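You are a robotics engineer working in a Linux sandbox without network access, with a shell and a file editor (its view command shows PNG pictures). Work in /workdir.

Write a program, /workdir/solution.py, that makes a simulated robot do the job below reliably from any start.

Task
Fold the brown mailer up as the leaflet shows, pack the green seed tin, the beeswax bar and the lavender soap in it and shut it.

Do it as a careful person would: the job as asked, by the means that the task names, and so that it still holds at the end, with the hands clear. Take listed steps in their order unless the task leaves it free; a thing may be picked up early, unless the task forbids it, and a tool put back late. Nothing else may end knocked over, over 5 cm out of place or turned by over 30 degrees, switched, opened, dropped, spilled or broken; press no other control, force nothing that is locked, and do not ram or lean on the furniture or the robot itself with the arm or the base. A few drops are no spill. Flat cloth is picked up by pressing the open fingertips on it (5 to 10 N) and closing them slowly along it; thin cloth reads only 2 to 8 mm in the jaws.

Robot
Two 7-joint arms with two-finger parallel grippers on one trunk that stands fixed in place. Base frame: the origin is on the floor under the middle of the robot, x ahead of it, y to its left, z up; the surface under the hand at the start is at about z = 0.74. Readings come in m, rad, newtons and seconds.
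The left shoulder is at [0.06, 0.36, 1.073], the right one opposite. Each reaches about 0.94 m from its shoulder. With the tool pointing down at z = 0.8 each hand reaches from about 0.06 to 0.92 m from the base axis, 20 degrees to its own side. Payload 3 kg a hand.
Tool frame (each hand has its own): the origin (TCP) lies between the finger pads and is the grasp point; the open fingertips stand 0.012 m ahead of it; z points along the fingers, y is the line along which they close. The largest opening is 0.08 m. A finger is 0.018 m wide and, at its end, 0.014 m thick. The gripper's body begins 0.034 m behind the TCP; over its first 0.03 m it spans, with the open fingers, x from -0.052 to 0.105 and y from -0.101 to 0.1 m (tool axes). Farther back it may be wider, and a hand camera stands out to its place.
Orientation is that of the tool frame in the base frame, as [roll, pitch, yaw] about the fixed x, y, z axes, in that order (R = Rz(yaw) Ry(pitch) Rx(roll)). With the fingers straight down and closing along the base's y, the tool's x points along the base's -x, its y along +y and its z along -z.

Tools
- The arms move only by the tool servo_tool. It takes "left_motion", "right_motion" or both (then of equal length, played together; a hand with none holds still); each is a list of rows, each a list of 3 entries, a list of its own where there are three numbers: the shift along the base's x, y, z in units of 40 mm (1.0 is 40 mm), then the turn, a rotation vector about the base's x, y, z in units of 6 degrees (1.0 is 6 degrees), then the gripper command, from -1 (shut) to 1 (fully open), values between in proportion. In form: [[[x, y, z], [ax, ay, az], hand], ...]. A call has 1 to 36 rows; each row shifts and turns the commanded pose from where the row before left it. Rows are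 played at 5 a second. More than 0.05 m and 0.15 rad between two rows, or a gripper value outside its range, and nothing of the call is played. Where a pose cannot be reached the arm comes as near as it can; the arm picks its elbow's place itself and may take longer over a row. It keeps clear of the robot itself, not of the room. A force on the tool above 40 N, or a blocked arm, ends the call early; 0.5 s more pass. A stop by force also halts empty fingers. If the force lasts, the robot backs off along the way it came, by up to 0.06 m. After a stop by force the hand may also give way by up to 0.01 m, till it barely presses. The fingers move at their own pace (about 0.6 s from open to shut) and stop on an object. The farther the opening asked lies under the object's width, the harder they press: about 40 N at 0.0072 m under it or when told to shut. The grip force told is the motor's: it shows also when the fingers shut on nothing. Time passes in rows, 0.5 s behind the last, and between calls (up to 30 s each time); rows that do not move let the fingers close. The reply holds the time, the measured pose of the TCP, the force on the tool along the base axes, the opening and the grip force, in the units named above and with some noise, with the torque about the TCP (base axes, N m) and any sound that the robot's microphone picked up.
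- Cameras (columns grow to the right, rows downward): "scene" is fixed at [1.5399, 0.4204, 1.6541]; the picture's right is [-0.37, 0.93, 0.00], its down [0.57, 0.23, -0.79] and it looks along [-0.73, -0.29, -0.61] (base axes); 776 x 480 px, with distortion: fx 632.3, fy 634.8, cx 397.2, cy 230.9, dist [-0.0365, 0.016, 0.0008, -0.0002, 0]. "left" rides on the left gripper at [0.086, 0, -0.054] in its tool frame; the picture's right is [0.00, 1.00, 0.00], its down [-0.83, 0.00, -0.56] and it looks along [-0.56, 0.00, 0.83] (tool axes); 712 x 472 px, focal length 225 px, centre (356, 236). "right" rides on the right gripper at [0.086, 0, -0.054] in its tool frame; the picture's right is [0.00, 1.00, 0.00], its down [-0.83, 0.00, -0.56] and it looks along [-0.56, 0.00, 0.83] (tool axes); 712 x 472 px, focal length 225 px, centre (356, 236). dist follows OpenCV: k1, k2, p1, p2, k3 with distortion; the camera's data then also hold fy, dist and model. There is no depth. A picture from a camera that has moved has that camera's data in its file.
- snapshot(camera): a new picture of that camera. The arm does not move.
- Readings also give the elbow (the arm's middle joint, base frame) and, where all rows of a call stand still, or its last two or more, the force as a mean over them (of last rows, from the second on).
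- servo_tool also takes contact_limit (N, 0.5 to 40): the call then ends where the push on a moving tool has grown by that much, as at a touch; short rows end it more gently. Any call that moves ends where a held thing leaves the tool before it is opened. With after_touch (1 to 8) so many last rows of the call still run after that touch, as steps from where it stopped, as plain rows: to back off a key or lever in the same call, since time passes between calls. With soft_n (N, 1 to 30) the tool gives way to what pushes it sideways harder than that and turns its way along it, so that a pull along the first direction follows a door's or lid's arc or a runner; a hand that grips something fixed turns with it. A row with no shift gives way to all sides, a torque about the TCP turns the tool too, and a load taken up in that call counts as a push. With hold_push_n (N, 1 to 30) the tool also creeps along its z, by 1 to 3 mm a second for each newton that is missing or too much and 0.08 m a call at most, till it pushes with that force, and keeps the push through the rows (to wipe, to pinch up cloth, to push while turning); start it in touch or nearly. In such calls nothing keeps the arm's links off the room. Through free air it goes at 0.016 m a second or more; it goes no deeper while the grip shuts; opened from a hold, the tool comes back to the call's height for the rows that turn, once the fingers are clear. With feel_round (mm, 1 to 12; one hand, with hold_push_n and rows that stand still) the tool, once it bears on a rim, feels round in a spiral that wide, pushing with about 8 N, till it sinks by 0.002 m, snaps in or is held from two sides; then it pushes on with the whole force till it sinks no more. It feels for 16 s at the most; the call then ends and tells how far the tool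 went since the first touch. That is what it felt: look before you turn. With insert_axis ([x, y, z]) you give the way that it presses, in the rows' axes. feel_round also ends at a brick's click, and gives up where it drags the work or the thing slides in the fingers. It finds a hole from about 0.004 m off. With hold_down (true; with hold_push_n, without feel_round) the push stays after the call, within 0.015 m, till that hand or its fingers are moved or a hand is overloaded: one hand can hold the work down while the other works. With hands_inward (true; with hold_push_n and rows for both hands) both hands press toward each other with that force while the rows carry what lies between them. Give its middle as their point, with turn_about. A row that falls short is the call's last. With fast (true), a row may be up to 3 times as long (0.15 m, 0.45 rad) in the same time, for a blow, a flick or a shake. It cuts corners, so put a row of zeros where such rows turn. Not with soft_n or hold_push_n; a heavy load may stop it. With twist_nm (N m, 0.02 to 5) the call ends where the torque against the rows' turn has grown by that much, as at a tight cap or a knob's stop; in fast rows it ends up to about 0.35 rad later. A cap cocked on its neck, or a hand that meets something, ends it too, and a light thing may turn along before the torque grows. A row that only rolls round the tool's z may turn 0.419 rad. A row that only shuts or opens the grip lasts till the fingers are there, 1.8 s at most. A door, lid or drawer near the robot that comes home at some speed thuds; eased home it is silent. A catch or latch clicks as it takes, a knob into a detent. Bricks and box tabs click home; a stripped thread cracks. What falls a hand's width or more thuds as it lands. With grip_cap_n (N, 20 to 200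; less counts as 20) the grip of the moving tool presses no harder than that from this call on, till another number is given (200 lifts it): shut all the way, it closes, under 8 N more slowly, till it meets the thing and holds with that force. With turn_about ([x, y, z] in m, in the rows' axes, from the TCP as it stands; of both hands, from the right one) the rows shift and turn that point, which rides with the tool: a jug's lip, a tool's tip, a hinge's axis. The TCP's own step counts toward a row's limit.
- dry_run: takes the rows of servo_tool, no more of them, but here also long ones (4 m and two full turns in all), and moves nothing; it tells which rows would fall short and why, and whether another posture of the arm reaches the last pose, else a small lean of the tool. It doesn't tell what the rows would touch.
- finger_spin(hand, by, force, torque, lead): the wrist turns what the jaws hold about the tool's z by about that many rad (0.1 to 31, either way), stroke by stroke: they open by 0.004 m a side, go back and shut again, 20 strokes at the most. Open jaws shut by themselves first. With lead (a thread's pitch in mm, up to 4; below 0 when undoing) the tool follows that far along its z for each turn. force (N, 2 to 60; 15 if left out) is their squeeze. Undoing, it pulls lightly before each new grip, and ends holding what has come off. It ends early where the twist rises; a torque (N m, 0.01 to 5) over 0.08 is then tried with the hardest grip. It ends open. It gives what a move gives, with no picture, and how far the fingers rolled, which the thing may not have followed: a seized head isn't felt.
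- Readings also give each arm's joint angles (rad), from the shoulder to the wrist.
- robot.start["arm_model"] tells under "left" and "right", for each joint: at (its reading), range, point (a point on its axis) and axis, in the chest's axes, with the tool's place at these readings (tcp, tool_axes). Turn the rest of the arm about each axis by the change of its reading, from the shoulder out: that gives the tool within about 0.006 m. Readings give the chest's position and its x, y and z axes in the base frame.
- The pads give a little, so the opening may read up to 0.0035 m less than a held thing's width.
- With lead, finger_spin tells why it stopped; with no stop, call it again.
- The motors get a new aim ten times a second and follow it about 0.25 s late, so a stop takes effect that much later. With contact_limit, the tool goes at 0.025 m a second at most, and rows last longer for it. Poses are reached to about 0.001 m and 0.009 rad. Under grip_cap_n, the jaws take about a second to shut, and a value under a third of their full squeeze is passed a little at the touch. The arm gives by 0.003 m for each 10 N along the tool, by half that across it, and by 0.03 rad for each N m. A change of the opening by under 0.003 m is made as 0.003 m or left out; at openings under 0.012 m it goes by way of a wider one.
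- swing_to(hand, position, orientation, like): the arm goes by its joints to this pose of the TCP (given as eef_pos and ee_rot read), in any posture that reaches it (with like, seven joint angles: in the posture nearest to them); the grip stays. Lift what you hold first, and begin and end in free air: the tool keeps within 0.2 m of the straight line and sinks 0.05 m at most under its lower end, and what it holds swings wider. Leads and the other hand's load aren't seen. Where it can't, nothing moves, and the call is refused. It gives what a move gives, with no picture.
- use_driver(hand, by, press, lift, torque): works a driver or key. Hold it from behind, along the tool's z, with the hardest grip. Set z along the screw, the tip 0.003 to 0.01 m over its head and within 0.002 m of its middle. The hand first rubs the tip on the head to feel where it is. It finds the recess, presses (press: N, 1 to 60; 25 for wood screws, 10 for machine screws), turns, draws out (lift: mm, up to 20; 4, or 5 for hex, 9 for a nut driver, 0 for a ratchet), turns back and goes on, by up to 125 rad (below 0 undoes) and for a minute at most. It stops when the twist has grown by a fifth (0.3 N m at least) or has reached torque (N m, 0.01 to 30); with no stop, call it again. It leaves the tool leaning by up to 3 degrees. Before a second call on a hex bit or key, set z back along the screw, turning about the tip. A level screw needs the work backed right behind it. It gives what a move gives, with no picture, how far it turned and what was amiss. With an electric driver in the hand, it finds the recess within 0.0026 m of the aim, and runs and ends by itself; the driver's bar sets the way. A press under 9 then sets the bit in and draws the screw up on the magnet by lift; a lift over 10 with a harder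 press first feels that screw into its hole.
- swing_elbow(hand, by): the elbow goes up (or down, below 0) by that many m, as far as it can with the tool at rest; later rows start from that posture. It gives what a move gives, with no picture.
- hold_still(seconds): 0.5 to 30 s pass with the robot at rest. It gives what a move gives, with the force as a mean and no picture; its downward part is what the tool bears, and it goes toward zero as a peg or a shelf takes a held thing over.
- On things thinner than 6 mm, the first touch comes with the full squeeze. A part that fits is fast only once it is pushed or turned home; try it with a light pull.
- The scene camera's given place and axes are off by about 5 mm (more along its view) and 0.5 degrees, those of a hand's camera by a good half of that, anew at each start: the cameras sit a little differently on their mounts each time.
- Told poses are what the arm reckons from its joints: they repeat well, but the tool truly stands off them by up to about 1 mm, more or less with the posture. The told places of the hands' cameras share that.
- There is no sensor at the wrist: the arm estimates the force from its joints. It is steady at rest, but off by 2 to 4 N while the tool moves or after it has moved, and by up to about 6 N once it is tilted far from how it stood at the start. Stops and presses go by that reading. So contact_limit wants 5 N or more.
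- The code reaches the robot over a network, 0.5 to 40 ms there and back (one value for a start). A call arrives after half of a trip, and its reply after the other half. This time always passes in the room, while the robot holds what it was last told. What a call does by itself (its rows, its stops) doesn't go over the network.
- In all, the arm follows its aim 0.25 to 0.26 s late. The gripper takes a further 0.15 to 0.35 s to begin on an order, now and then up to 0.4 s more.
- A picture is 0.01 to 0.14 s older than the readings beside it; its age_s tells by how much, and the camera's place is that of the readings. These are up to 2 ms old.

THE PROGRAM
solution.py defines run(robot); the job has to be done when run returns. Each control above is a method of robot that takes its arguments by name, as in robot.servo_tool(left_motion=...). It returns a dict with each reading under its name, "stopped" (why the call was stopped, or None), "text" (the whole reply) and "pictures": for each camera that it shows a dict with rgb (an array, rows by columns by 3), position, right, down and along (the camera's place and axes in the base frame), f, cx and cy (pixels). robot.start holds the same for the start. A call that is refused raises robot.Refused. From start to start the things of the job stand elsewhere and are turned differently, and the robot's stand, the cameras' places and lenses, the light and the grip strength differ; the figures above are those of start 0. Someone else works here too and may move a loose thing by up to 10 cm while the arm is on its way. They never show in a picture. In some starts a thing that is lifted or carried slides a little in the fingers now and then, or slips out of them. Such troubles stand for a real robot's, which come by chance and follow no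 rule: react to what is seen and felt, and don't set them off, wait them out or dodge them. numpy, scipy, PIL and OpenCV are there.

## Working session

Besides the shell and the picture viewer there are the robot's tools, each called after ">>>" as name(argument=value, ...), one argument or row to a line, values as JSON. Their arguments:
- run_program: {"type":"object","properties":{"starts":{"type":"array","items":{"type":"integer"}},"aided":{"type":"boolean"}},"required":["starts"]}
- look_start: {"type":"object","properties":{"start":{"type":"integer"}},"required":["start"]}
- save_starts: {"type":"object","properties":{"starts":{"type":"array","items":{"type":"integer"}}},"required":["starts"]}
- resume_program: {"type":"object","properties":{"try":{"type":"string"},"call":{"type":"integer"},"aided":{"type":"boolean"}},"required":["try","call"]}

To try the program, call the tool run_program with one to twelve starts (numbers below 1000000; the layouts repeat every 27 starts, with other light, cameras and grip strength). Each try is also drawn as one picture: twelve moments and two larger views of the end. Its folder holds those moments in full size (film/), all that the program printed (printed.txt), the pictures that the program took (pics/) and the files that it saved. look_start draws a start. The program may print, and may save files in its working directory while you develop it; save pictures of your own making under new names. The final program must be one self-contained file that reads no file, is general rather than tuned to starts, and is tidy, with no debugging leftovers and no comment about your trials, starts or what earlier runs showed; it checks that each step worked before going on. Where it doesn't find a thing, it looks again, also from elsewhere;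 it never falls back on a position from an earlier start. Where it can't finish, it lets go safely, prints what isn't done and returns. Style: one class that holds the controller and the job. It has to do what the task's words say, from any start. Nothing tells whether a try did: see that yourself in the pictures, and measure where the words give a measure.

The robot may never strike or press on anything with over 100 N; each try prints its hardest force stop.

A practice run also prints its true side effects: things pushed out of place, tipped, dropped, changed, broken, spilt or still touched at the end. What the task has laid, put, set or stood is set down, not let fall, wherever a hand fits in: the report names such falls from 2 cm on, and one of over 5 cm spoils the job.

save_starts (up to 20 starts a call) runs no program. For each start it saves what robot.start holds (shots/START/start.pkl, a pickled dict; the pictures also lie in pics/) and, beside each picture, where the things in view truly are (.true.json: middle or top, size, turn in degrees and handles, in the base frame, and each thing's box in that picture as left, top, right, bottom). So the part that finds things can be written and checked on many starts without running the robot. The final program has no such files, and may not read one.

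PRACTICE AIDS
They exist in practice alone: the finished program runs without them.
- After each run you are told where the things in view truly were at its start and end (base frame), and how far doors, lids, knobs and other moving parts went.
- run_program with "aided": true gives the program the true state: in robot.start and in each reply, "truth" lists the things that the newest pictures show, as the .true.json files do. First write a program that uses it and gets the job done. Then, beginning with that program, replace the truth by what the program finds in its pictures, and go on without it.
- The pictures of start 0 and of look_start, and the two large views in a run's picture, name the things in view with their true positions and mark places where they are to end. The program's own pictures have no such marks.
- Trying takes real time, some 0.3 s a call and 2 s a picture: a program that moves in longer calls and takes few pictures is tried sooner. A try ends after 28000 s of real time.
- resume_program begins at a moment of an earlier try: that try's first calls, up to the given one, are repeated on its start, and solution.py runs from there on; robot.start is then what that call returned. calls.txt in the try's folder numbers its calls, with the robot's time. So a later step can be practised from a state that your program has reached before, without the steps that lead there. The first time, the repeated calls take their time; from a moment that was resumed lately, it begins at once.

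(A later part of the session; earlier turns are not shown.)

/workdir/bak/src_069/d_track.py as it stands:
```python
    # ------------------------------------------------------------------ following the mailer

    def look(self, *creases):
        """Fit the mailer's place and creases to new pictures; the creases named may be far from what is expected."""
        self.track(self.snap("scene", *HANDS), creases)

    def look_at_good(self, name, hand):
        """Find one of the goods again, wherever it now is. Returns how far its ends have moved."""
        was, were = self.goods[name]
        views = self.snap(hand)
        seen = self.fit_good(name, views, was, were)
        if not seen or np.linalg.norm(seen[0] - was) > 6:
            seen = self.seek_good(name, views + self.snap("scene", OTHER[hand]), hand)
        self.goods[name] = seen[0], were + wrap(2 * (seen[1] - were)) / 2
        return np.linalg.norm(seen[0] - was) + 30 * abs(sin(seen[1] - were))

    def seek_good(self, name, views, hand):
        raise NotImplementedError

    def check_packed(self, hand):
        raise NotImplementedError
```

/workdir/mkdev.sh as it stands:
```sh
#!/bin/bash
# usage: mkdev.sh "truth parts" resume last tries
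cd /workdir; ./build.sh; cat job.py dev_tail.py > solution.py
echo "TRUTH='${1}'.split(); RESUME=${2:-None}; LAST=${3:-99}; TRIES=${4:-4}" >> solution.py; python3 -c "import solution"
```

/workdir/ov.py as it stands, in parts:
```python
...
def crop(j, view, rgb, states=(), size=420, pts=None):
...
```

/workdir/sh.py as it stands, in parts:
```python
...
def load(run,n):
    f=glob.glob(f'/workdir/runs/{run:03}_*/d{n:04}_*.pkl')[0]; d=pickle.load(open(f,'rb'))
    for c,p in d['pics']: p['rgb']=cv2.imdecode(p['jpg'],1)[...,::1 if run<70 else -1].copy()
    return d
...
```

```bash
cd /workdir && sed -n 200,236p src/c_see.py; grep -n "def steps" -A45 src/*.py | cut -d- -f3- ; grep -n "def plan_work" -A30 src/*.py | cut -d- -f3-; cat mall.sh; sed -n 1,140p mock.py | cut -c1-220
```

```text
                    [self.oblong(length + 44, width + 44)], [self.oblong(length + 20, width + 20)])]
        if band:
            layers += [(self.share(self.pale(tones), tones), [self.oblong(18, width - 8)], [])]
        score, centre, yaw = self.match(layers, range(0, 180, 6), allowed)
        return (centre, yaw) if score > 0.55 else None

    def fit_good(self, name, views, centre, yaw):
        """Fit the outline of one of the goods, a block with rounded edges, to its colour; None where it is not there."""
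        (length, width, height), *_, foot = GOODS[name]
        corners = np.array([(*corner, z) for corner in self.oblong(length - 2 * ROUNDING, width - 2 * ROUNDING)
                            for z in (foot + ROUNDING, height - ROUNDING)])
        ways = np.array([cos(np.arange(0, 360, 15)), sin(np.arange(0, 360, 15))])
        seen = []
        for view in views:
            body, near = (self.project(view, (corners * grown) @ turn(z=yaw).T + centre) for grown in (1, (1.6, 1.9, 1)))
            shown = ways[:, self.in_sight(view, corners @ turn(z=yaw).T + centre + UP)[(body @ ways).argmax(0)]]
            shape = view["tone"].shape[:2]
            if shown.shape[1] < 8 or near.min() < -20 or (near.max(0) > np.add(shape[::-1], 20)).any():
                continue
            body, near = (cv2.fillConvexPoly(np.zeros(shape, np.uint8), cv2.convexHull(np.int32(hull)), 1) for hull in (body, near))
            tinted = near & self.coloured(view["tone"] - self.wood[view["camera"]], name)
            blobs = cv2.connectedComponents(cv2.medianBlur(tinted, 3))[1]
            mask = (blobs > 0) & (np.bincount(blobs.ravel(), body.ravel()) > 0.02 * body.sum())[blobs]
            if mask.sum() > 0.09 * near.sum():
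                seen.append((view, shown, (np.argwhere(mask)[:, ::-1] @ shown).max(0)))
        if not seen:
            return None

        def misses(place):
            body = corners @ turn(z=place[2]).T + (*place[:2], centre[2])
            return np.concatenate([(self.project(view, body) @ shown + ROUNDING * self.scale(view, body)).max(0) - extent
                                   for view, shown, extent in seen])

        fits = [least_squares(misses, (*centre[:2], yaw + by), loss="soft_l1") for by in (0, -60, 60)]
        fit = min(fits, key=lambda fit: fit.cost * (1 if fit is fits[0] else 1.5))
        return np.array([*fit.x[:2], centre[2]]), fit.x[2]

src/f_fold.py:609:    def steps(self):
        """The job in the leaflet's order: what each step is, how it is done, how to tell that it is, and the creases it works."""
        def laid_out():
            return abs(wrap(self.yaw - self.work_place[1])) < 9 and np.linalg.norm(self.centre - self.work_place[0]) < 25

        def within(low, high, *creases):
            return lambda: all(low < self.angle(crease) < high for crease in creases)

        called = {1: "right", -1: "left"}
        yield "finding the things", self.survey, lambda: self.siding is not None, ()
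        yield "making room", self.clear_table, lambda: not self.in_the_way(), ()
        yield "laying the blank out", self.lay_out, laid_out, ()
        yield "raising the front wall", self.fold_front, within(68, 100, "front"), ("front",)
        yield "creasing the back wall", self.crease_back, within(28, 100, "back"), ("front", "back")
        yield "standing both walls up", self.fold_walls, within(79, 100, "front", "back"), ("front", "back", "lid")
        for side in (1, -1):
            ears = ("back ear", side), ("front ear", side)
            yield f"folding the {called[side]} ears in", partial(self.fold_ears, side), within(84, 125, *ears), ("back", *ears)
        for side in (-1, 1):
            flap = ("outer", side), ("top", side), ("inner", side)
            locked = partial(self.locked.issuperset, flap)
            yield f"locking the {called[side]} wall", partial(self.roll_side, side), locked, ("back", *flap)
        for side in (1, -1):
            wing = "wing", side
            yield f"folding the {called[side]} wing", partial(self.fold_wing, side), within(86, 115, wing), ("lid", wing)
        yield "folding the tuck flap", self.fold_tuck, within(35, 90, "tuck"), ("lid", "tuck")
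        for name in PLACES:
            yield "packing the " + name, partial(self.pack, name), lambda name=name: name not in self.goods, ()
        yield "shutting the lid", self.shut, lambda: self.angle("lid") > 86 and self.angle("tuck") > 72, ("lid", "tuck")

src/f_fold.py:158:    def plan_work(self):
        """Choose where the blank is to lie, and map how far each cell of the table is out of the work's way."""
        circle = [(233 * cos(angle), 37 + 233 * sin(angle), 0) for angle in range(0, 360, 15)]
        poses = {"right": [(PIVOT, down(-90, -8)), self.on_wall(-1, 1, 68, 3, 30), self.on_wall(-1, 1, 66, 0, 30, 0),
                           self.on_wall(-1, 55, 45, 22, 30), self.on_wall(-1, 135, 45, 24, 30)],
                 "left": [(np.array([-25, 12, 6]), down(90, 22)), self.on_wall(1, 8, 215, 42)]}
        self.work_place = place, yaw = self.stations(poses, circle, 0, np.array([560, self.centre[1], 0]), GOODS)[0][1:]
        _, aside, turned = self.stations(self.crease_poses(), BLANK, yaw, place, GOODS, stay=35)[0]
        pivot = place + turn(z=yaw) @ PIVOT
        drag = pivot - self.world((PIVOT, np.eye(3)))[0]
        free = np.any([self.footprint(self.centre + t * drag, self.yaw) | self.footprint(place + 1.1 * t * (aside - place), turned)
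                       for t in np.linspace(0, 1, 5)], 0)
        free |= self.stencil([self.oblong(110, 420, 210)], place, yaw)
        free |= (np.linalg.norm(GRID - pivot[:2], axis=2) < 233) | self.stencil([self.oblong(220, 470, 20)], place, 0)
        behind = (GRID[..., 0] > place[0]) & (np.abs(GRID[..., 1] - place[1]) < 200)
        self.siding = self.distance_to(free | behind)

    def lay_out(self):
        """Pin the blank with one fingertip, drag it to its place and push it round the pin with the other hand."""
        place, yaw = self.work_place
        goal = place + turn(z=yaw) @ PIVOT
        for _ in range(24):
            pivot = self.centre + turn(z=self.yaw) @ PIVOT
            drag, by = goal - pivot, wrap(yaw - self.yaw)
            there = np.linalg.norm(drag) < 16
            if there and abs(by) < 5:
                break
            hand = "right" if there or self.spare_reach("right", pivot, down(-90, -8)) > 12 else "left"
            axes = down(90 * SIDE[hand], 8 * SIDE[hand])
            if hand != self.pressing or np.linalg.norm(self.aim[hand][0] - pivot) > 32:
                if self.pressing:
#!/bin/bash
# mall.sh [first [last]]
cd /workdir; ./build.sh; a=${1:-0}; b=${2:-26}
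python3 mock.py $(seq $a 2 $b) > /tmp/m1.txt 2>&1 & python3 mock.py $(seq $((a+1)) 2 $b) > /tmp/m2.txt 2>&1; wait; cat /tmp/m1.txt /tmp/m2.txt | grep -v ' == ' | sort -n -s -k1,1 | cut -c1-250
import pickle,sys,time,inspect,os,json,warnings
os.environ['OMP_NUM_THREADS']=os.environ['OPENBLAS_NUM_THREADS']='1'
from job import *
from t0 import truth
np.set_printoptions(precision=0,suppress=True,linewidth=200); cv2.setNumThreads(1)
class Refused(Exception): pass
class Fake:
    Refused=Refused
    def __init__(s,S):
        s.start=S; s.q={h:np.array(S[h+'_joint angles']) for h in HANDS}; s.gap={h:80. for h in HANDS}; s.hold={h:0 for h in HANDS}
        s.cmd={}; s.calls=0; s.t=0; s.w={}
    def bind(s,j):
        assert len(j.spheres("left",s.q["left"]))-len(j.hand_spheres())==ARM
        s.j=j
        for h in HANDS: s.sync(h)
        j.reply=s.out(); j.aim={h:j.pose(h) for h in HANDS}
    def sync(s,h):
        F=s.j.chain(h,s.q[h])[7]; s.cmd[h]=(F[:3,3]-TIP*F[:3,2],F[:3,:3])
    trace=None
    def out(s,hs=()):
        if s.trace and s.step.startswith(s.trace):
            w='<'.join(f"{f[0].f_code.co_name}:{f[0].f_lineno}" for f in s.stack() if f[0].f_code.co_name not in('move','go','work','come','attempt','run','shift','grip') and f[0].f_code.co_filename.endswith('job.py'))
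            for h in hs:
                F=s.j.chain(h,s.q[h])[7]; print('   ',h[0],F[:3,3],f"cam {bearing(F[:3,0]):.0f} lean {np.degrees(np.arccos(min(1,-F[2,2]))):.0f}",s.q[h]*100,w)
        o={'stopped':None,'text':'heard: click','clock':s.t}
        for h in HANDS:
            F=s.j.chain(h,s.q[h])[7]
            o[h+'_eef_pos']=(F[:3,3]-TIP*F[:3,2]+TABLE*UP)/1000; o[h+'_ee_rot']=Rotation.from_matrix(F[:3,:3]).as_euler('xyz')
            o[h+'_joint angles']=s.q[h].copy(); o[h+'_finger_gap']=max(s.gap[h],s.hold[h])/1000; o[h+'_wrist_force']=[0,0,0]
        return o
    def note(s,k,v,tag=''):
        if v<s.w.get(k,(1e9,))[0]:
            s.w[k]=(v,tag+'<'.join(f"{f.function}:{f.lineno}" for f in [inspect.getframeinfo(x[0],0) for x in s.stack()] if f.function not in('move','go','work','come','attempt','run','shift','grip') and f.filename.endsw
    lim={'limb':18,'shove':6,'arms':4,'room':3,'miss':-2,'link':15,'joint':-1,'card':0}
    def stack(s):
        f=sys._getframe(); o=[]
        while f: o.append((f,)); f=f.f_back
        return o
    def check(s,hs,swing=False):
        j=s.j; B={h:j.spheres(h,s.q[h],max(s.gap[h],s.hold[h])) for h in HANDS}
        n=len(j.hand_spheres()); D=np.linalg.norm(B['left'][:,None,:3]-B['right'][:,:3],axis=2)-B['left'][:,3:]-B['right'][:,3]
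        nm=['upper']*4+['elbow']*3+['fore']*3+['bar']*4+['bulge']+['w6']*2+['body']*14+['finger']*6+['cam']*2+['box']*3+['wrist']*4
        a,b=np.unravel_index(D.argmin(),D.shape); s.note('arms',D.min(),f'L{nm[a]}-R{nm[b]} ')
        D[ARM:,ARM:]=99; a,b=np.unravel_index(D.argmin(),D.shape); s.note('limb',D.min(),f'L{nm[a]}-R{nm[b]} ')
        for h in hs:
            b=B[h]
            if j.clutter is not None: s.note('room',(j.room(b[:,:3],GOODS if 'pick' in [f[0].f_code.co_name for f in s.stack()] or s.step in('making room',) else ())-b[:,3]).min())
            card=j.card_points(); card=np.c_[card,np.zeros(len(card))]
            cols=np.array([(*SHOULDER[side][:2], z, 70) for side in HANDS for z in (20, 100, 180)])
            for tag,v,o in(('table',b[:-n,2]-b[:-n,3],0),('card',j.apart(b[2:-n],card),2),('col',j.apart(b[2:],cols),2)): s.note('link',v.min(),f'{h[0]}{nm[o+v.argmin()]}-{tag} ')
            if swing: s.note('card',j.apart(b,card).min())
            v=100*np.abs(s.q[h]-j.limits).min(0); s.note('joint',v.min(),f'{h[0]}{v.argmin()+1} ')
    def servo_tool(s,left_motion=None,right_motion=None,**kw):
        M={h:m for h,m in zip(HANDS,(left_motion,right_motion)) if m}; n=len(next(iter(M.values()))); acc=0
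        assert n<=36 and all(len(m)==n for m in M.values())
        s.calls+=1; s.t+=n*.2+.5
        for i in range(n):
            for h in M:
                d,a,g=M[h][i]; d=np.array(d)*40; a=np.array(a)*6
                assert np.linalg.norm(d)<=50 and np.linalg.norm(a)<=8.59 and -1<=g<=1,(d,a,g)
                p,R=s.cmd[h]; s.cmd[h]=(p+d,turn(*a)@R); acc+=np.linalg.norm(d)+3*np.linalg.norm(a); g=(g+1)*40
                if g==0 and s.gap[h]>0:
                    fs={f[0].f_code.co_name:f[0] for f in s.stack()}
                    s.hold[h]=fs['pick'].f_locals['width'] if 'pick' in fs else 3 if 'take_hold' in fs else 0
                if g>s.hold[h]: s.hold[h]=0
                s.gap[h]=g
            if acc>25 or i==n-1:
                acc=0
                for h in M:
                    p,R=s.cmd[h]
                    if 'hold_push_n' in kw: p=p+R[:,2]*(p[2]+TIP*R[2,2]-3)/-R[2,2]; s.cmd[h]=(p,R)
                    s.q[h],miss=s.j.solve(h,(p+TIP*R[:,2],R),s.q[h]); s.note('miss',-miss)
                s.check(M)
        return s.out(M)
    def swing_to(s,hand,position,orientation,like):
        R=Rotation.from_euler('xyz',orientation).as_matrix(); p=np.array(position)*1000-TABLE*UP
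        q,miss=s.j.solve(hand,(p+TIP*R[:,2],R),np.array(like)); q0=s.q[hand]; s.calls+=1; s.t+=4
        if miss>3: raise Refused('reach')
        for t in np.linspace(0.1,1,10): s.q[hand]=q0+(q-q0)*t; s.check([hand],True)
        s.sync(hand); return s.out([hand])
    def hold_still(s,seconds): s.calls+=1; s.t+=seconds; return s.out()
class Mock(MailerJob):
    def survey(s):
        T=truth(s.n); f=f'shots/{s.n}/maps.pkl'; m=T['brown mailer']; s.state[:3]=*np.array(m['centre'][:2])*1000,m['yaw']
        for n in GOODS: s.goods[n]=(np.array([*T[n]['centre'][:2],0])*1000,T[n]['yaw'])
        if not os.path.exists(f):
            V=[s.view(c,p) for c,p in s.robot.start['pictures'].items()]; cov=s.map_table(V); s.map_clutter(cov)
            pickle.dump((s.leaflet,s.support,s.clutter),open(f,'wb'))
        s.leaflet,s.support,s.clutter=pickle.load(open(f,'rb'))
        if 'mailer leaflet' in T:
            l=T['mailer leaflet']; s.leaflet=(np.array([*l['centre'][:2],0])*1000-turn(z=l['yaw'])@[0,96.5,0],l['yaw'])
        if s.n not in(4,12):
            s.support=s.distance_to((GRID[...,0]<215)|(GRID[...,1]>s.leaflet[0][1]+420)); s.clutter=s.distance_to(GRID[...,0]>1010)
        if s.var:
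            g=np.random.default_rng(s.var); s.lid=g.uniform(-31,-17); st=s.state.copy()
            for _ in range(200):
                s.state[:3]=st[:3]+(*g.uniform(-25,25,2),g.uniform(-12,12))
                if s.room(s.card_points()).min()>4: break
            else: s.state[:]=st
            name=list(GOODS)[g.integers(3)]; c0,y0=s.goods[name]; D=s.distance_to(s.footprint())
            for _ in range(200):
                a=g.uniform(0,360); c=c0+g.uniform(30,100)*np.array([cos(a),sin(a),0])
                if min(s.at(D,c),s.room(c,[name]),s.at(s.support,c))>42 and min(np.linalg.norm(c[:2]-SHOULDER[h][:2]) for h in HANDS)<max(840,min(np.linalg.norm(c0[:2]-SHOULDER[h][:2]) for h in HANDS)): s.goods[name]=c,y
        x,y,_=s.world((PIVOT,np.eye(3)))[0]
        s.move(*[[raised(s.aim[h],max(0,330-s.aim[h][0][2]))] for h in HANDS],step=40)
        for ahead,camera in((max(x-190,380),135),(min(x+50,660),45)):
            s.move(*[[(np.array([ahead,y+190*SIDE[h],330]),down(camera*SIDE[h]))] for h in HANDS],step=40)
        s.plan_work()
    def look(s,*c):
        s.looks+=1
        if s.var and c==('front','back','lid'): s.expect({'lid':s.lid})
    def review(s,*c): s.park(*HANDS); s.look(*c)
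    def first_free(s,st):
        place,yaw=super().first_free(st); card=s.local(s.card_points())
        s.robot.note('shove',min(s.room(s.centre+t*(place-s.centre)+card@turn(z=s.yaw+t*wrap(yaw-s.yaw)).T).min() for t in np.linspace(0,1,20))); return place,yaw
    def look_at_good(s,*a): s.looks+=.33; return 0
    def check_packed(s,*a): pass
    def attempt(s,name,work,done,creases):
        r=s.robot; r.w={}; r.step=name; t=time.time(); c=r.calls; err=''
        try: work()
        except (RuntimeError,ValueError,Refused) as e:
            import traceback; err=f' FAIL {e} '+'<'.join(f"{f.name}:{f.lineno}" for f in traceback.extract_tb(e.__traceback__)[:0:-1] if f.name not in('move','go','work','come'))
        bad=' '.join(f"{k}={v[0]:.0f}[{v[1]}]" for k,v in r.w.items() if v[0]<r.lim[k])
        if bad or err or s.verbose or not done(): print(f"{s.var or s.n:2} {name[:22]:22} {s.state[:3]} c{r.calls-c} {time.time()-t:.0f}s {bad}{err}{'' if done() else ' NOTDONE'}",flush=True)
        return not err
if __name__=='__main__':
    v='-v' in sys.argv; Fake.trace=tuple(a[2:] for a in sys.argv if a.startswith('-t')); Fake.step=''
    for n in [int(a) for a in sys.argv[1:] if a.isdigit()] or range(27):
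        r=Fake(pickle.load(open(f'shots/{n%27}/start.pkl','rb'))); j=Mock(r); j.n=n%27; j.var=n*(n>26); j.looks=0; j.verbose=v; r.bind(j); t=time.time()
        import io,contextlib,builtins,job
        job.print=lambda *a:None
        j.run(); print(f"{n:2} == calls {r.calls} looks {j.looks:.0f} robot {r.t:.0f}s cpu {time.time()-t:.0f}s",flush=True)
```

```bash
cd /workdir && grep -l "4408->\|1924->" runs/*/log.txt; grep -h "STAND_OFF.*\(4408\|1924\|51->51\|50->50\)" runs/*/log.txt | uniq | cut -c1-200; for f in $(grep -l "4408->\|1924->" runs/*/log.txt); do grep "SEEK\|TROUBLE\|GOOD" $f | tail -22 | head -10 | cut -c1-200; done; sed -n 155,181p src/d_track.py
```

```text
runs/097_start140/log.txt
runs/097_start211/log.txt
STAND_OFF green seed tin awkward 1924->1924 from [611.6  74.6 -91.4] by [0. 0. 0.]
STAND_OFF green seed tin awkward 1924->1924 from [611.5  74.8 -91.4] by [0. 0. 0.]
STAND_OFF green seed tin awkward 1924->1924 from [611.4  74.4 -91.4] by [0. 0. 0.]
STAND_OFF green seed tin awkward 1924->1924 from [611.5  74.6 -91.4] by [0. 0. 0.]
STAND_OFF green seed tin awkward 1924->1924 from [611.6  74.7 -91.4] by [0. 0. 0.]
STAND_OFF green seed tin awkward 1924->1924 from [611.3  74.6 -91.4] by [0. 0. 0.]
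STAND_OFF green seed tin awkward 1924->1924 from [611.4  74.7 -91.4] by [0. 0. 0.]
STAND_OFF green seed tin awkward 4408->4408 from [624.7  48.1 -84.7] by [0. 0. 0.]
STAND_OFF green seed tin awkward 4408->4408 from [624.7  48.2 -84.7] by [0. 0. 0.]
STAND_OFF green seed tin awkward 4408->4408 from [624.6  48.2 -84.7] by [0. 0. 0.]
STAND_OFF green seed tin awkward 4408->4408 from [624.5  48.2 -84.7] by [0. 0. 0.]
STAND_OFF green seed tin awkward 4408->4408 from [624.6  48.2 -84.7] by [0. 0. 0.]
STAND_OFF lavender soap awkward 51->51 from [749.8  34.4 -76.3] by [0. 0. 0.]
STAND_OFF lavender soap awkward 50->50 from [749.9  34.5 -76.4] by [0. 0. 0.]
  49 GOOD beeswax bar [ 890.8 -111.3    0. ] 6 moved 0.3 ERR [1.8 1.7 0. ] -0 t0
  56 GOOD beeswax bar [ 711.6 -149.1    3. ] 5 moved 1.3 ERR [2.6 1.9 0. ] -1 t0
  59 GOOD beeswax bar [ 710.5 -149.5    3. ] 6 moved 1.5 ERR [1.5 1.5 0. ] -0 t0
  61 GOOD beeswax bar [ 711.  -148.7    3. ] 5 moved 1.1 ERR [2.  2.3 0. ] -1 t0
  63 GOOD beeswax bar [ 711.5 -148.8    3. ] 6 moved 0.6 ERR [2.5 2.2 0. ] -0 t0
  70 GOOD beeswax bar [284.3  44.6   0. ] 5 moved 2.7 ERR [1.3 2.6 0. ] 0 t0
TROUBLE RuntimeError('stopped in row 29 (right hand): the held thing left the tool; the commanded pose is now the measured one') crease_back:1525
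TROUBLE RuntimeError('the jaws missed the card') take_hold:1293<crease_back:1519
TROUBLE RuntimeError('the card clings to the right hand') let_go:484<crease_back:1530
TROUBLE RuntimeError('stopped in row 1 (right hand): the force on the tool passed its limit at 40 N (the readings are from after the stop); the commanded pose is now the measured one') move:424<go:435
  12 SEEK lavender soap [ 309.  -118.2    0. ] 177 ERR [1.  0.8 0. ] -0 t0
  12 SEEK beeswax bar [ 828.3 -175.5    0. ] 32 ERR [1.3 0.5 0. ] 0 t0
  16 GOOD green seed tin [812.   56.1   0. ] 14 moved 1.4 ERR [-0.   0.1  0. ] 0 t0
  18 GOOD green seed tin [812.5  56.    0. ] 15 moved 0.6 ERR [ 0.5 -0.   0. ] 1 t0
  20 GOOD green seed tin [812.4  56.1   0. ] 15 moved 0.2 ERR [0.4 0.1 0. ] 1 t0
  27 GOOD green seed tin [ 256.  -242.2    0. ] 15 moved 0.3 ERR [ 1.  -0.2  0. ] 1 t0
  31 GOOD beeswax bar [ 827.8 -177.7    0. ] 33 moved 2.4 ERR [ 0.8 -1.7  0. ] 1 t0
  33 GOOD beeswax bar [ 827.9 -177.5    0. ] 33 moved 0.3 ERR [ 0.9 -1.5  0. ] 1 t0
  35 GOOD beeswax bar [ 827.9 -177.7    0. ] 33 moved 0.2 ERR [ 0.9 -1.7  0. ] 1 t0
  42 GOOD beeswax bar [283.5  54.6   0. ] 63 moved 1.1 ERR [1.5 0.6 0. ] 0 t0
    def look_from(self, x, y, apart, camera):
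        """New views, with both hands high on either side of a place."""
        self.move(*[[(np.array([x, y + apart * SIDE[hand], 330]), down(camera * SIDE[hand]))] for hand in HANDS], step=40)
        return self.snap("scene", *HANDS)

    def seek_good(self, name, views):
        """Search the table, as far as the hands reach, for one of the goods: in these views and then from other places."""
        reach = np.min([np.linalg.norm(GRID - SHOULDER[hand][:2], axis=2) for hand in HANDS], 0)
        for lookout in (None, (420, 0, 200, 135), (640, 50, 180, 45), (400, 50, 330, 90), (380, 0, 180, 40)):
            if lookout:
                if min(tip[2] for tip, _ in self.aim.values()) < 320:
                    self.park(*HANDS)
                views = self.look_from(*lookout)
            found = self.find_good(name, views, (self.support > 0) & (reach < 925))
            found = found and self.fit_good(name, views, *found)
            if found:
                return found
        raise RuntimeError(f"the {name} is not to be seen")

    def look_at_good(self, name, hand):
        """Find one of the goods again. Returns how far its ends have moved, or the hand in search of it."""
        (was, were), tip = self.goods[name], self.aim[hand][0]
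        views = self.snap(hand)
        seen = self.still_there(name, views, 8) or self.seek_good(name, views + self.snap("scene", OTHER[hand]))
        self.goods[name] = seen[0], were + wrap(2 * (seen[1] - were)) / 2
        return np.linalg.norm(seen[0] - was) + 30 * abs(sin(seen[1] - were)) + np.linalg.norm(self.aim[hand][0] - tip)
```

```bash
cd /workdir && for r in runs/101_* runs/102_*; do echo "== $r"; cut -c1-110 $r/printed.txt | grep -v "^The mailer is"; done; ls runs | grep -E "^09[5-9]|^100" | tr '\n' ' '; ls runs/099_start205 | grep step | tr '\n' ' '
```

```text
== runs/101_start120
== runs/101_start121
locking the right wall: stopped in row 5 (right hand): the force on the tool passed its limit at 45 N (the rea
== runs/101_start122
making room: the beeswax bar slipped out of the jaws
== runs/101_start123
== runs/101_start124
locking the left wall: stopped in row 5 (left hand): the force on the tool passed its limit at 40 N (the readi
== runs/101_start125
== runs/101_start126
== runs/101_start127
== runs/101_start128
== runs/101_start129
== runs/101_start130
packing the beeswax bar: stopped (right hand): the held thing left the tool; the commanded pose is now the mea
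== runs/101_start142
== runs/102_start144
making room: stopped in row 2 (left hand): the force on the tool passed its limit at 40 N (the readings are fr
packing the green seed tin: stopped (right hand): the held thing left the tool; the commanded pose is now the 
packing the beeswax bar: stopped (left hand): the held thing left the tool; the commanded pose is now the meas
== runs/102_start145
locking the left wall: stopped in row 1 (left hand): the force on the tool passed its limit at 40 N (the readi
== runs/102_start146
making room: the green seed tin slipped out of the jaws
packing the green seed tin: stopped in row 9 (left hand): the force on the tool passed its limit at 40 N (the 
packing the green seed tin: stopped in row 2 (left hand): the force on the tool passed its limit at 40 N (the 
packing the green seed tin: stopped in row 2 (left hand): the force on the tool passed its limit at 40 N (the 
packing the green seed tin: stopped in row 3 (left hand): the force on the tool passed its limit at 40 N (the 
packing the green seed tin: stopped in row 4 (left hand): the force on the tool passed its limit at 40 N (the 
packing the green seed tin: stopped in row 4 (left hand): the force on the tool passed its limit at 40 N (the 
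packing the green seed tin: stopped in row 4 (left hand): the force on the tool passed its limit at 40 N (the 
== runs/102_start158
making room: stopped in row 4 (left hand): the force on the tool passed its limit at 40 N (the readings are fr
== runs/102_start159
making room: could not take hold of the beeswax bar
packing the green seed tin: a pose is out of reach
== runs/102_start160
creasing the back wall: no free way for the left hand
== runs/102_start161
== runs/102_start162
== runs/102_start164
== runs/102_start166
== runs/102_start167
raising the front wall: stopped (left hand): the force on the tool passed its limit at 40 N (the readings are 
== runs/102_start170
packing the green seed tin: stopped in row 4 (left hand): the held thing left the tool; the commanded pose is 
095_start132 096_start132 097_start132 097_start133 097_start139 097_start140 097_start203 097_start211 098_start132 098_start133 098_start139 098_start140 098_start204 098_start211 099_start140 099_start205 099_start208 099_start211 100_start201 100_start211 step00.pkl step01.pkl step02.pkl step03.pkl step04.pkl step05.pkl step06.pkl step07.pkl step08.pkl step09.pkl step10.pkl step11.pkl step12.pkl step13.pkl step14.pkl step15.pkl step16.pkl 
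```

```bash
cd /workdir && cat > /tmp/seq.py <<'E'
import sys,glob,json,os
from PIL import Image,ImageDraw
run,a,b=sys.argv[1],int(sys.argv[2]),int(sys.argv[3])
fs=[f for f in sorted(glob.glob(f'/workdir/runs/{run}/pics/*.png')) if a<=int(os.path.basename(f).split('_')[0])<=b]
if len(sys.argv)>4: fs=[f for f in fs if os.path.basename(f)[:3].lstrip('0') in sys.argv[4].split(',')]
W,H=400,260; n=4
M=Image.new('RGB',(W*n,H*((len(fs)+n-1)//n)))
for i,f in enumerate(fs):
    im=Image.open(f).convert('RGB').resize((W,H)); ImageDraw.Draw(im).text((3,3),os.path.basename(f),fill=(255,255,0)); M.paste(im,(i%n*W,i//n*H))
M.save('/tmp/seq.png'); print(len(fs))
E
for r in 144 158 159; do echo $r; grep -n hold_still runs/102_start$r/calls.txt | head -3 | tr '\n' ' '; echo; python3 - <<E
import glob,json,os
for f in sorted(glob.glob('runs/102_start$r/pics/*.json')):
    n=int(os.path.basename(f).split('_')[0])
    if 13<n<130 and 'true' not in f and 'scene' not in f:
        j=json.load(open(f)); p=j.get('position') or j.get('camera',{}).get('position'); print(os.path.basename(f)[:5],[round(p[0]*1000),round(p[1]*1000),round(p[2]*1000-740)],end='; ')
print()
E
done
```

```text
144
57:57 81.2 s hold_still 162:162 221.6 s hold_still 170:170 243.6 s hold_still 
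017_r [374, 52, 143]; 019_r [375, 52, 98]; 022_r [375, 52, 73]; 030_r [440, -180, 132]; 036_l [869, -9, 186]; 038_l [868, -10, 140]; 040_l [868, -10, 116]; 049_l [696, 98, 178]; 053_l [616, 133, 146]; 055_l [616, 134, 99]; 057_l [616, 134, 76]; 077_l [491, 331, 354]; 078_r [492, -265, 353]; 080_l [491, 331, 354]; 081_r [492, -265, 353]; 086_l [911, 121, 164]; 088_l [911, 122, 118]; 090_l [910, 121, 93]; 099_l [352, -90, 153]; 104_l [490, 331, 353]; 105_r [491, -265, 353]; 109_l [490, 331, 353]; 110_r [614, -78, 127]; 115_l [490, 331, 353]; 116_r [615, -78, 58]; 119_l [490, 331, 353]; 120_r [554, -16, 58]; 129_l [702, 322, 157]; 
158
26:26 37.3 s hold_still 182:182 247.6 s hold_still 190:190 269.9 s hold_still 
017_l [420, -17, 141]; 019_l [419, -16, 95]; 022_l [418, -17, 71]; 039_l [490, 196, 352]; 040_r [491, -400, 353]; 042_l [490, 196, 352]; 043_r [491, -400, 353]; 048_r [831, -10, 187]; 050_r [832, -10, 141]; 052_r [831, -11, 116]; 061_r [698, -73, 180]; 065_r [672, -178, 146]; 067_r [673, -178, 100]; 069_r [672, -178, 76]; 078_r [419, -462, 134]; 083_r [921, -118, 186]; 086_r [921, -120, 141]; 088_r [921, -120, 117]; 096_r [721, -108, 180]; 101_r [728, -197, 146]; 103_r [729, -197, 100]; 105_r [729, -197, 75]; 114_r [320, -117, 132]; 118_l [490, 196, 352]; 119_r [492, -399, 353]; 123_l [490, 196, 353]; 124_r [591, -229, 127]; 129_l [490, 196, 353]; 
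159
100:100 117.1 s hold_still 221:221 271.1 s hold_still 231:231 296.1 s hold_still 
018_l [836, 67, 177]; 020_l [837, 67, 132]; 022_r [485, -447, 353]; 024_l [836, 66, 201]; 026_l [857, 122, 183]; 029_l [857, 124, 136]; 031_l [858, 123, 113]; 040_l [252, -303, 173]; 046_r [887, -9, 186]; 048_r [889, -8, 141]; 050_r [889, -9, 117]; 057_r [889, -9, 186]; 060_r [889, -9, 186]; 062_r [890, -9, 140]; 064_r [890, -9, 116]; 071_r [889, -9, 186]; 073_r [890, -9, 186]; 076_r [889, -9, 141]; 078_r [889, -9, 116]; 085_r [889, -10, 186]; 087_r [889, -9, 186]; 089_r [889, -9, 141]; 092_r [889, -10, 117]; 099_r [890, -10, 186]; 101_r [890, -10, 187]; 103_r [891, -11, 140]; 105_r [890, -10, 116]; 112_r [890, -10, 186]; 125_l [484, 248, 353]; 126_r [485, -347, 353]; 
```

```bash
cd /workdir && python3 /tmp/seq.py 102_start144 48 81 49,53,57,76 && cp /tmp/seq.png /tmp/a1.png; python3 /tmp/seq.py 102_start158 10 44 17,22,38,12,11,10 && cp /tmp/seq.png /tmp/a2.png; python3 /tmp/seq.py 102_start159 44 135 46,50,57,124 && cp /tmp/seq.png /tmp/a3.png; python3 - <<'E'
from PIL import Image
ims=[Image.open(f'/tmp/a{i}.png').crop((0,0,1600,260)) for i in (1,2,3)]
M=Image.new('RGB',(1600,780))
for i,im in enumerate(ims): M.paste(im,(0,260*i))
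M.save('/tmp/seq.png')
E
sed -n 48,60p runs/102_start144/calls.txt | tr '\n' ';'; echo; sed -n 15,30p runs/102_start158/calls.txt | tr '\n' ';'; echo; sed -n 42,62p runs/102_start159/calls.txt | tr '\n' ';'; ls runs/102_start159/pics | grep png | sed -n 45,70p | tr '\n' ' '
```

```text
4
6
4
48 68.3 s servo_tool;49 68.3 s snapshot;50 70.1 s servo_tool;51 71.0 s servo_tool;52 76.5 s servo_tool;53 77.2 s servo_tool;54 78.1 s servo_tool;55 79.0 s servo_tool;56 79.7 s servo_tool;57 81.2 s hold_still;58 81.9 s servo_tool;59 84.0 s servo_tool;60 84.7 s servo_tool;
15 25.3 s servo_tool;16 25.3 s snapshot;17 26.7 s servo_tool;18 26.7 s snapshot;19 28.2 s servo_tool;20 28.2 s snapshot;21 29.8 s servo_tool;22 30.7 s servo_tool;23 33.6 s servo_tool;24 35.1 s servo_tool;25 35.8 s servo_tool;26 37.3 s hold_still;27 38.4 s servo_tool;28 39.5 s servo_tool;29 40.8 s servo_tool;30 42.9 s servo_tool;
42 65.5 s snapshot;43 67.1 s servo_tool;44 67.1 s snapshot;45 68.5 s servo_tool;46 69.4 s servo_tool;47 70.5 s servo_tool;48 71.6 s servo_tool;49 73.0 s servo_tool;50 73.0 s snapshot;51 74.6 s swing_to;52 74.7 s snapshot;53 76.0 s servo_tool;54 76.1 s snapshot;55 77.6 s servo_tool;56 77.7 s snapshot;57 79.1 s servo_tool;58 80.0 s servo_tool;59 81.0 s servo_tool;60 82.0 s servo_tool;61 83.3 s servo_tool;62 83.4 s snapshot;131_right.png 133_right.png 135_right.png 142_right.png 144_right.png 146_right.png 148_right.png 155_right.png 157_right.png 159_right.png 162_right.png 170_right.png 171_scene.png 172_left.png 176_scene.png 177_left.png 178_right.png 182_right.png 184_right.png 187_right.png 195_right.png 198_scene.png 199_left.png 200_right.png 203_scene.png 204_left.png 
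```

View /tmp/seq.png

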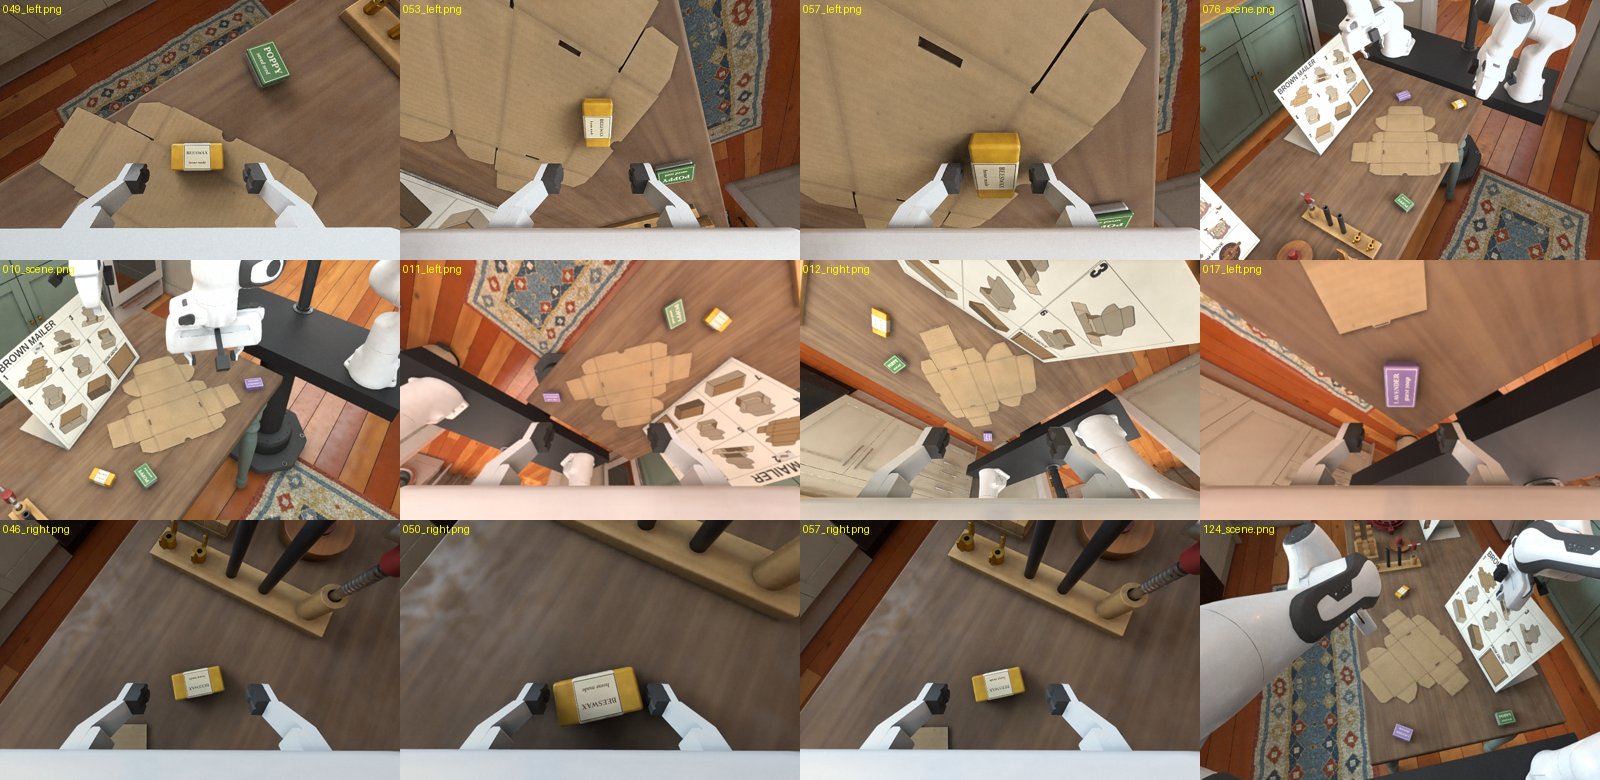

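```bash
cd /workdir
./mkdev.sh "" None 1 8 && echo ok
```

```text
ok
```

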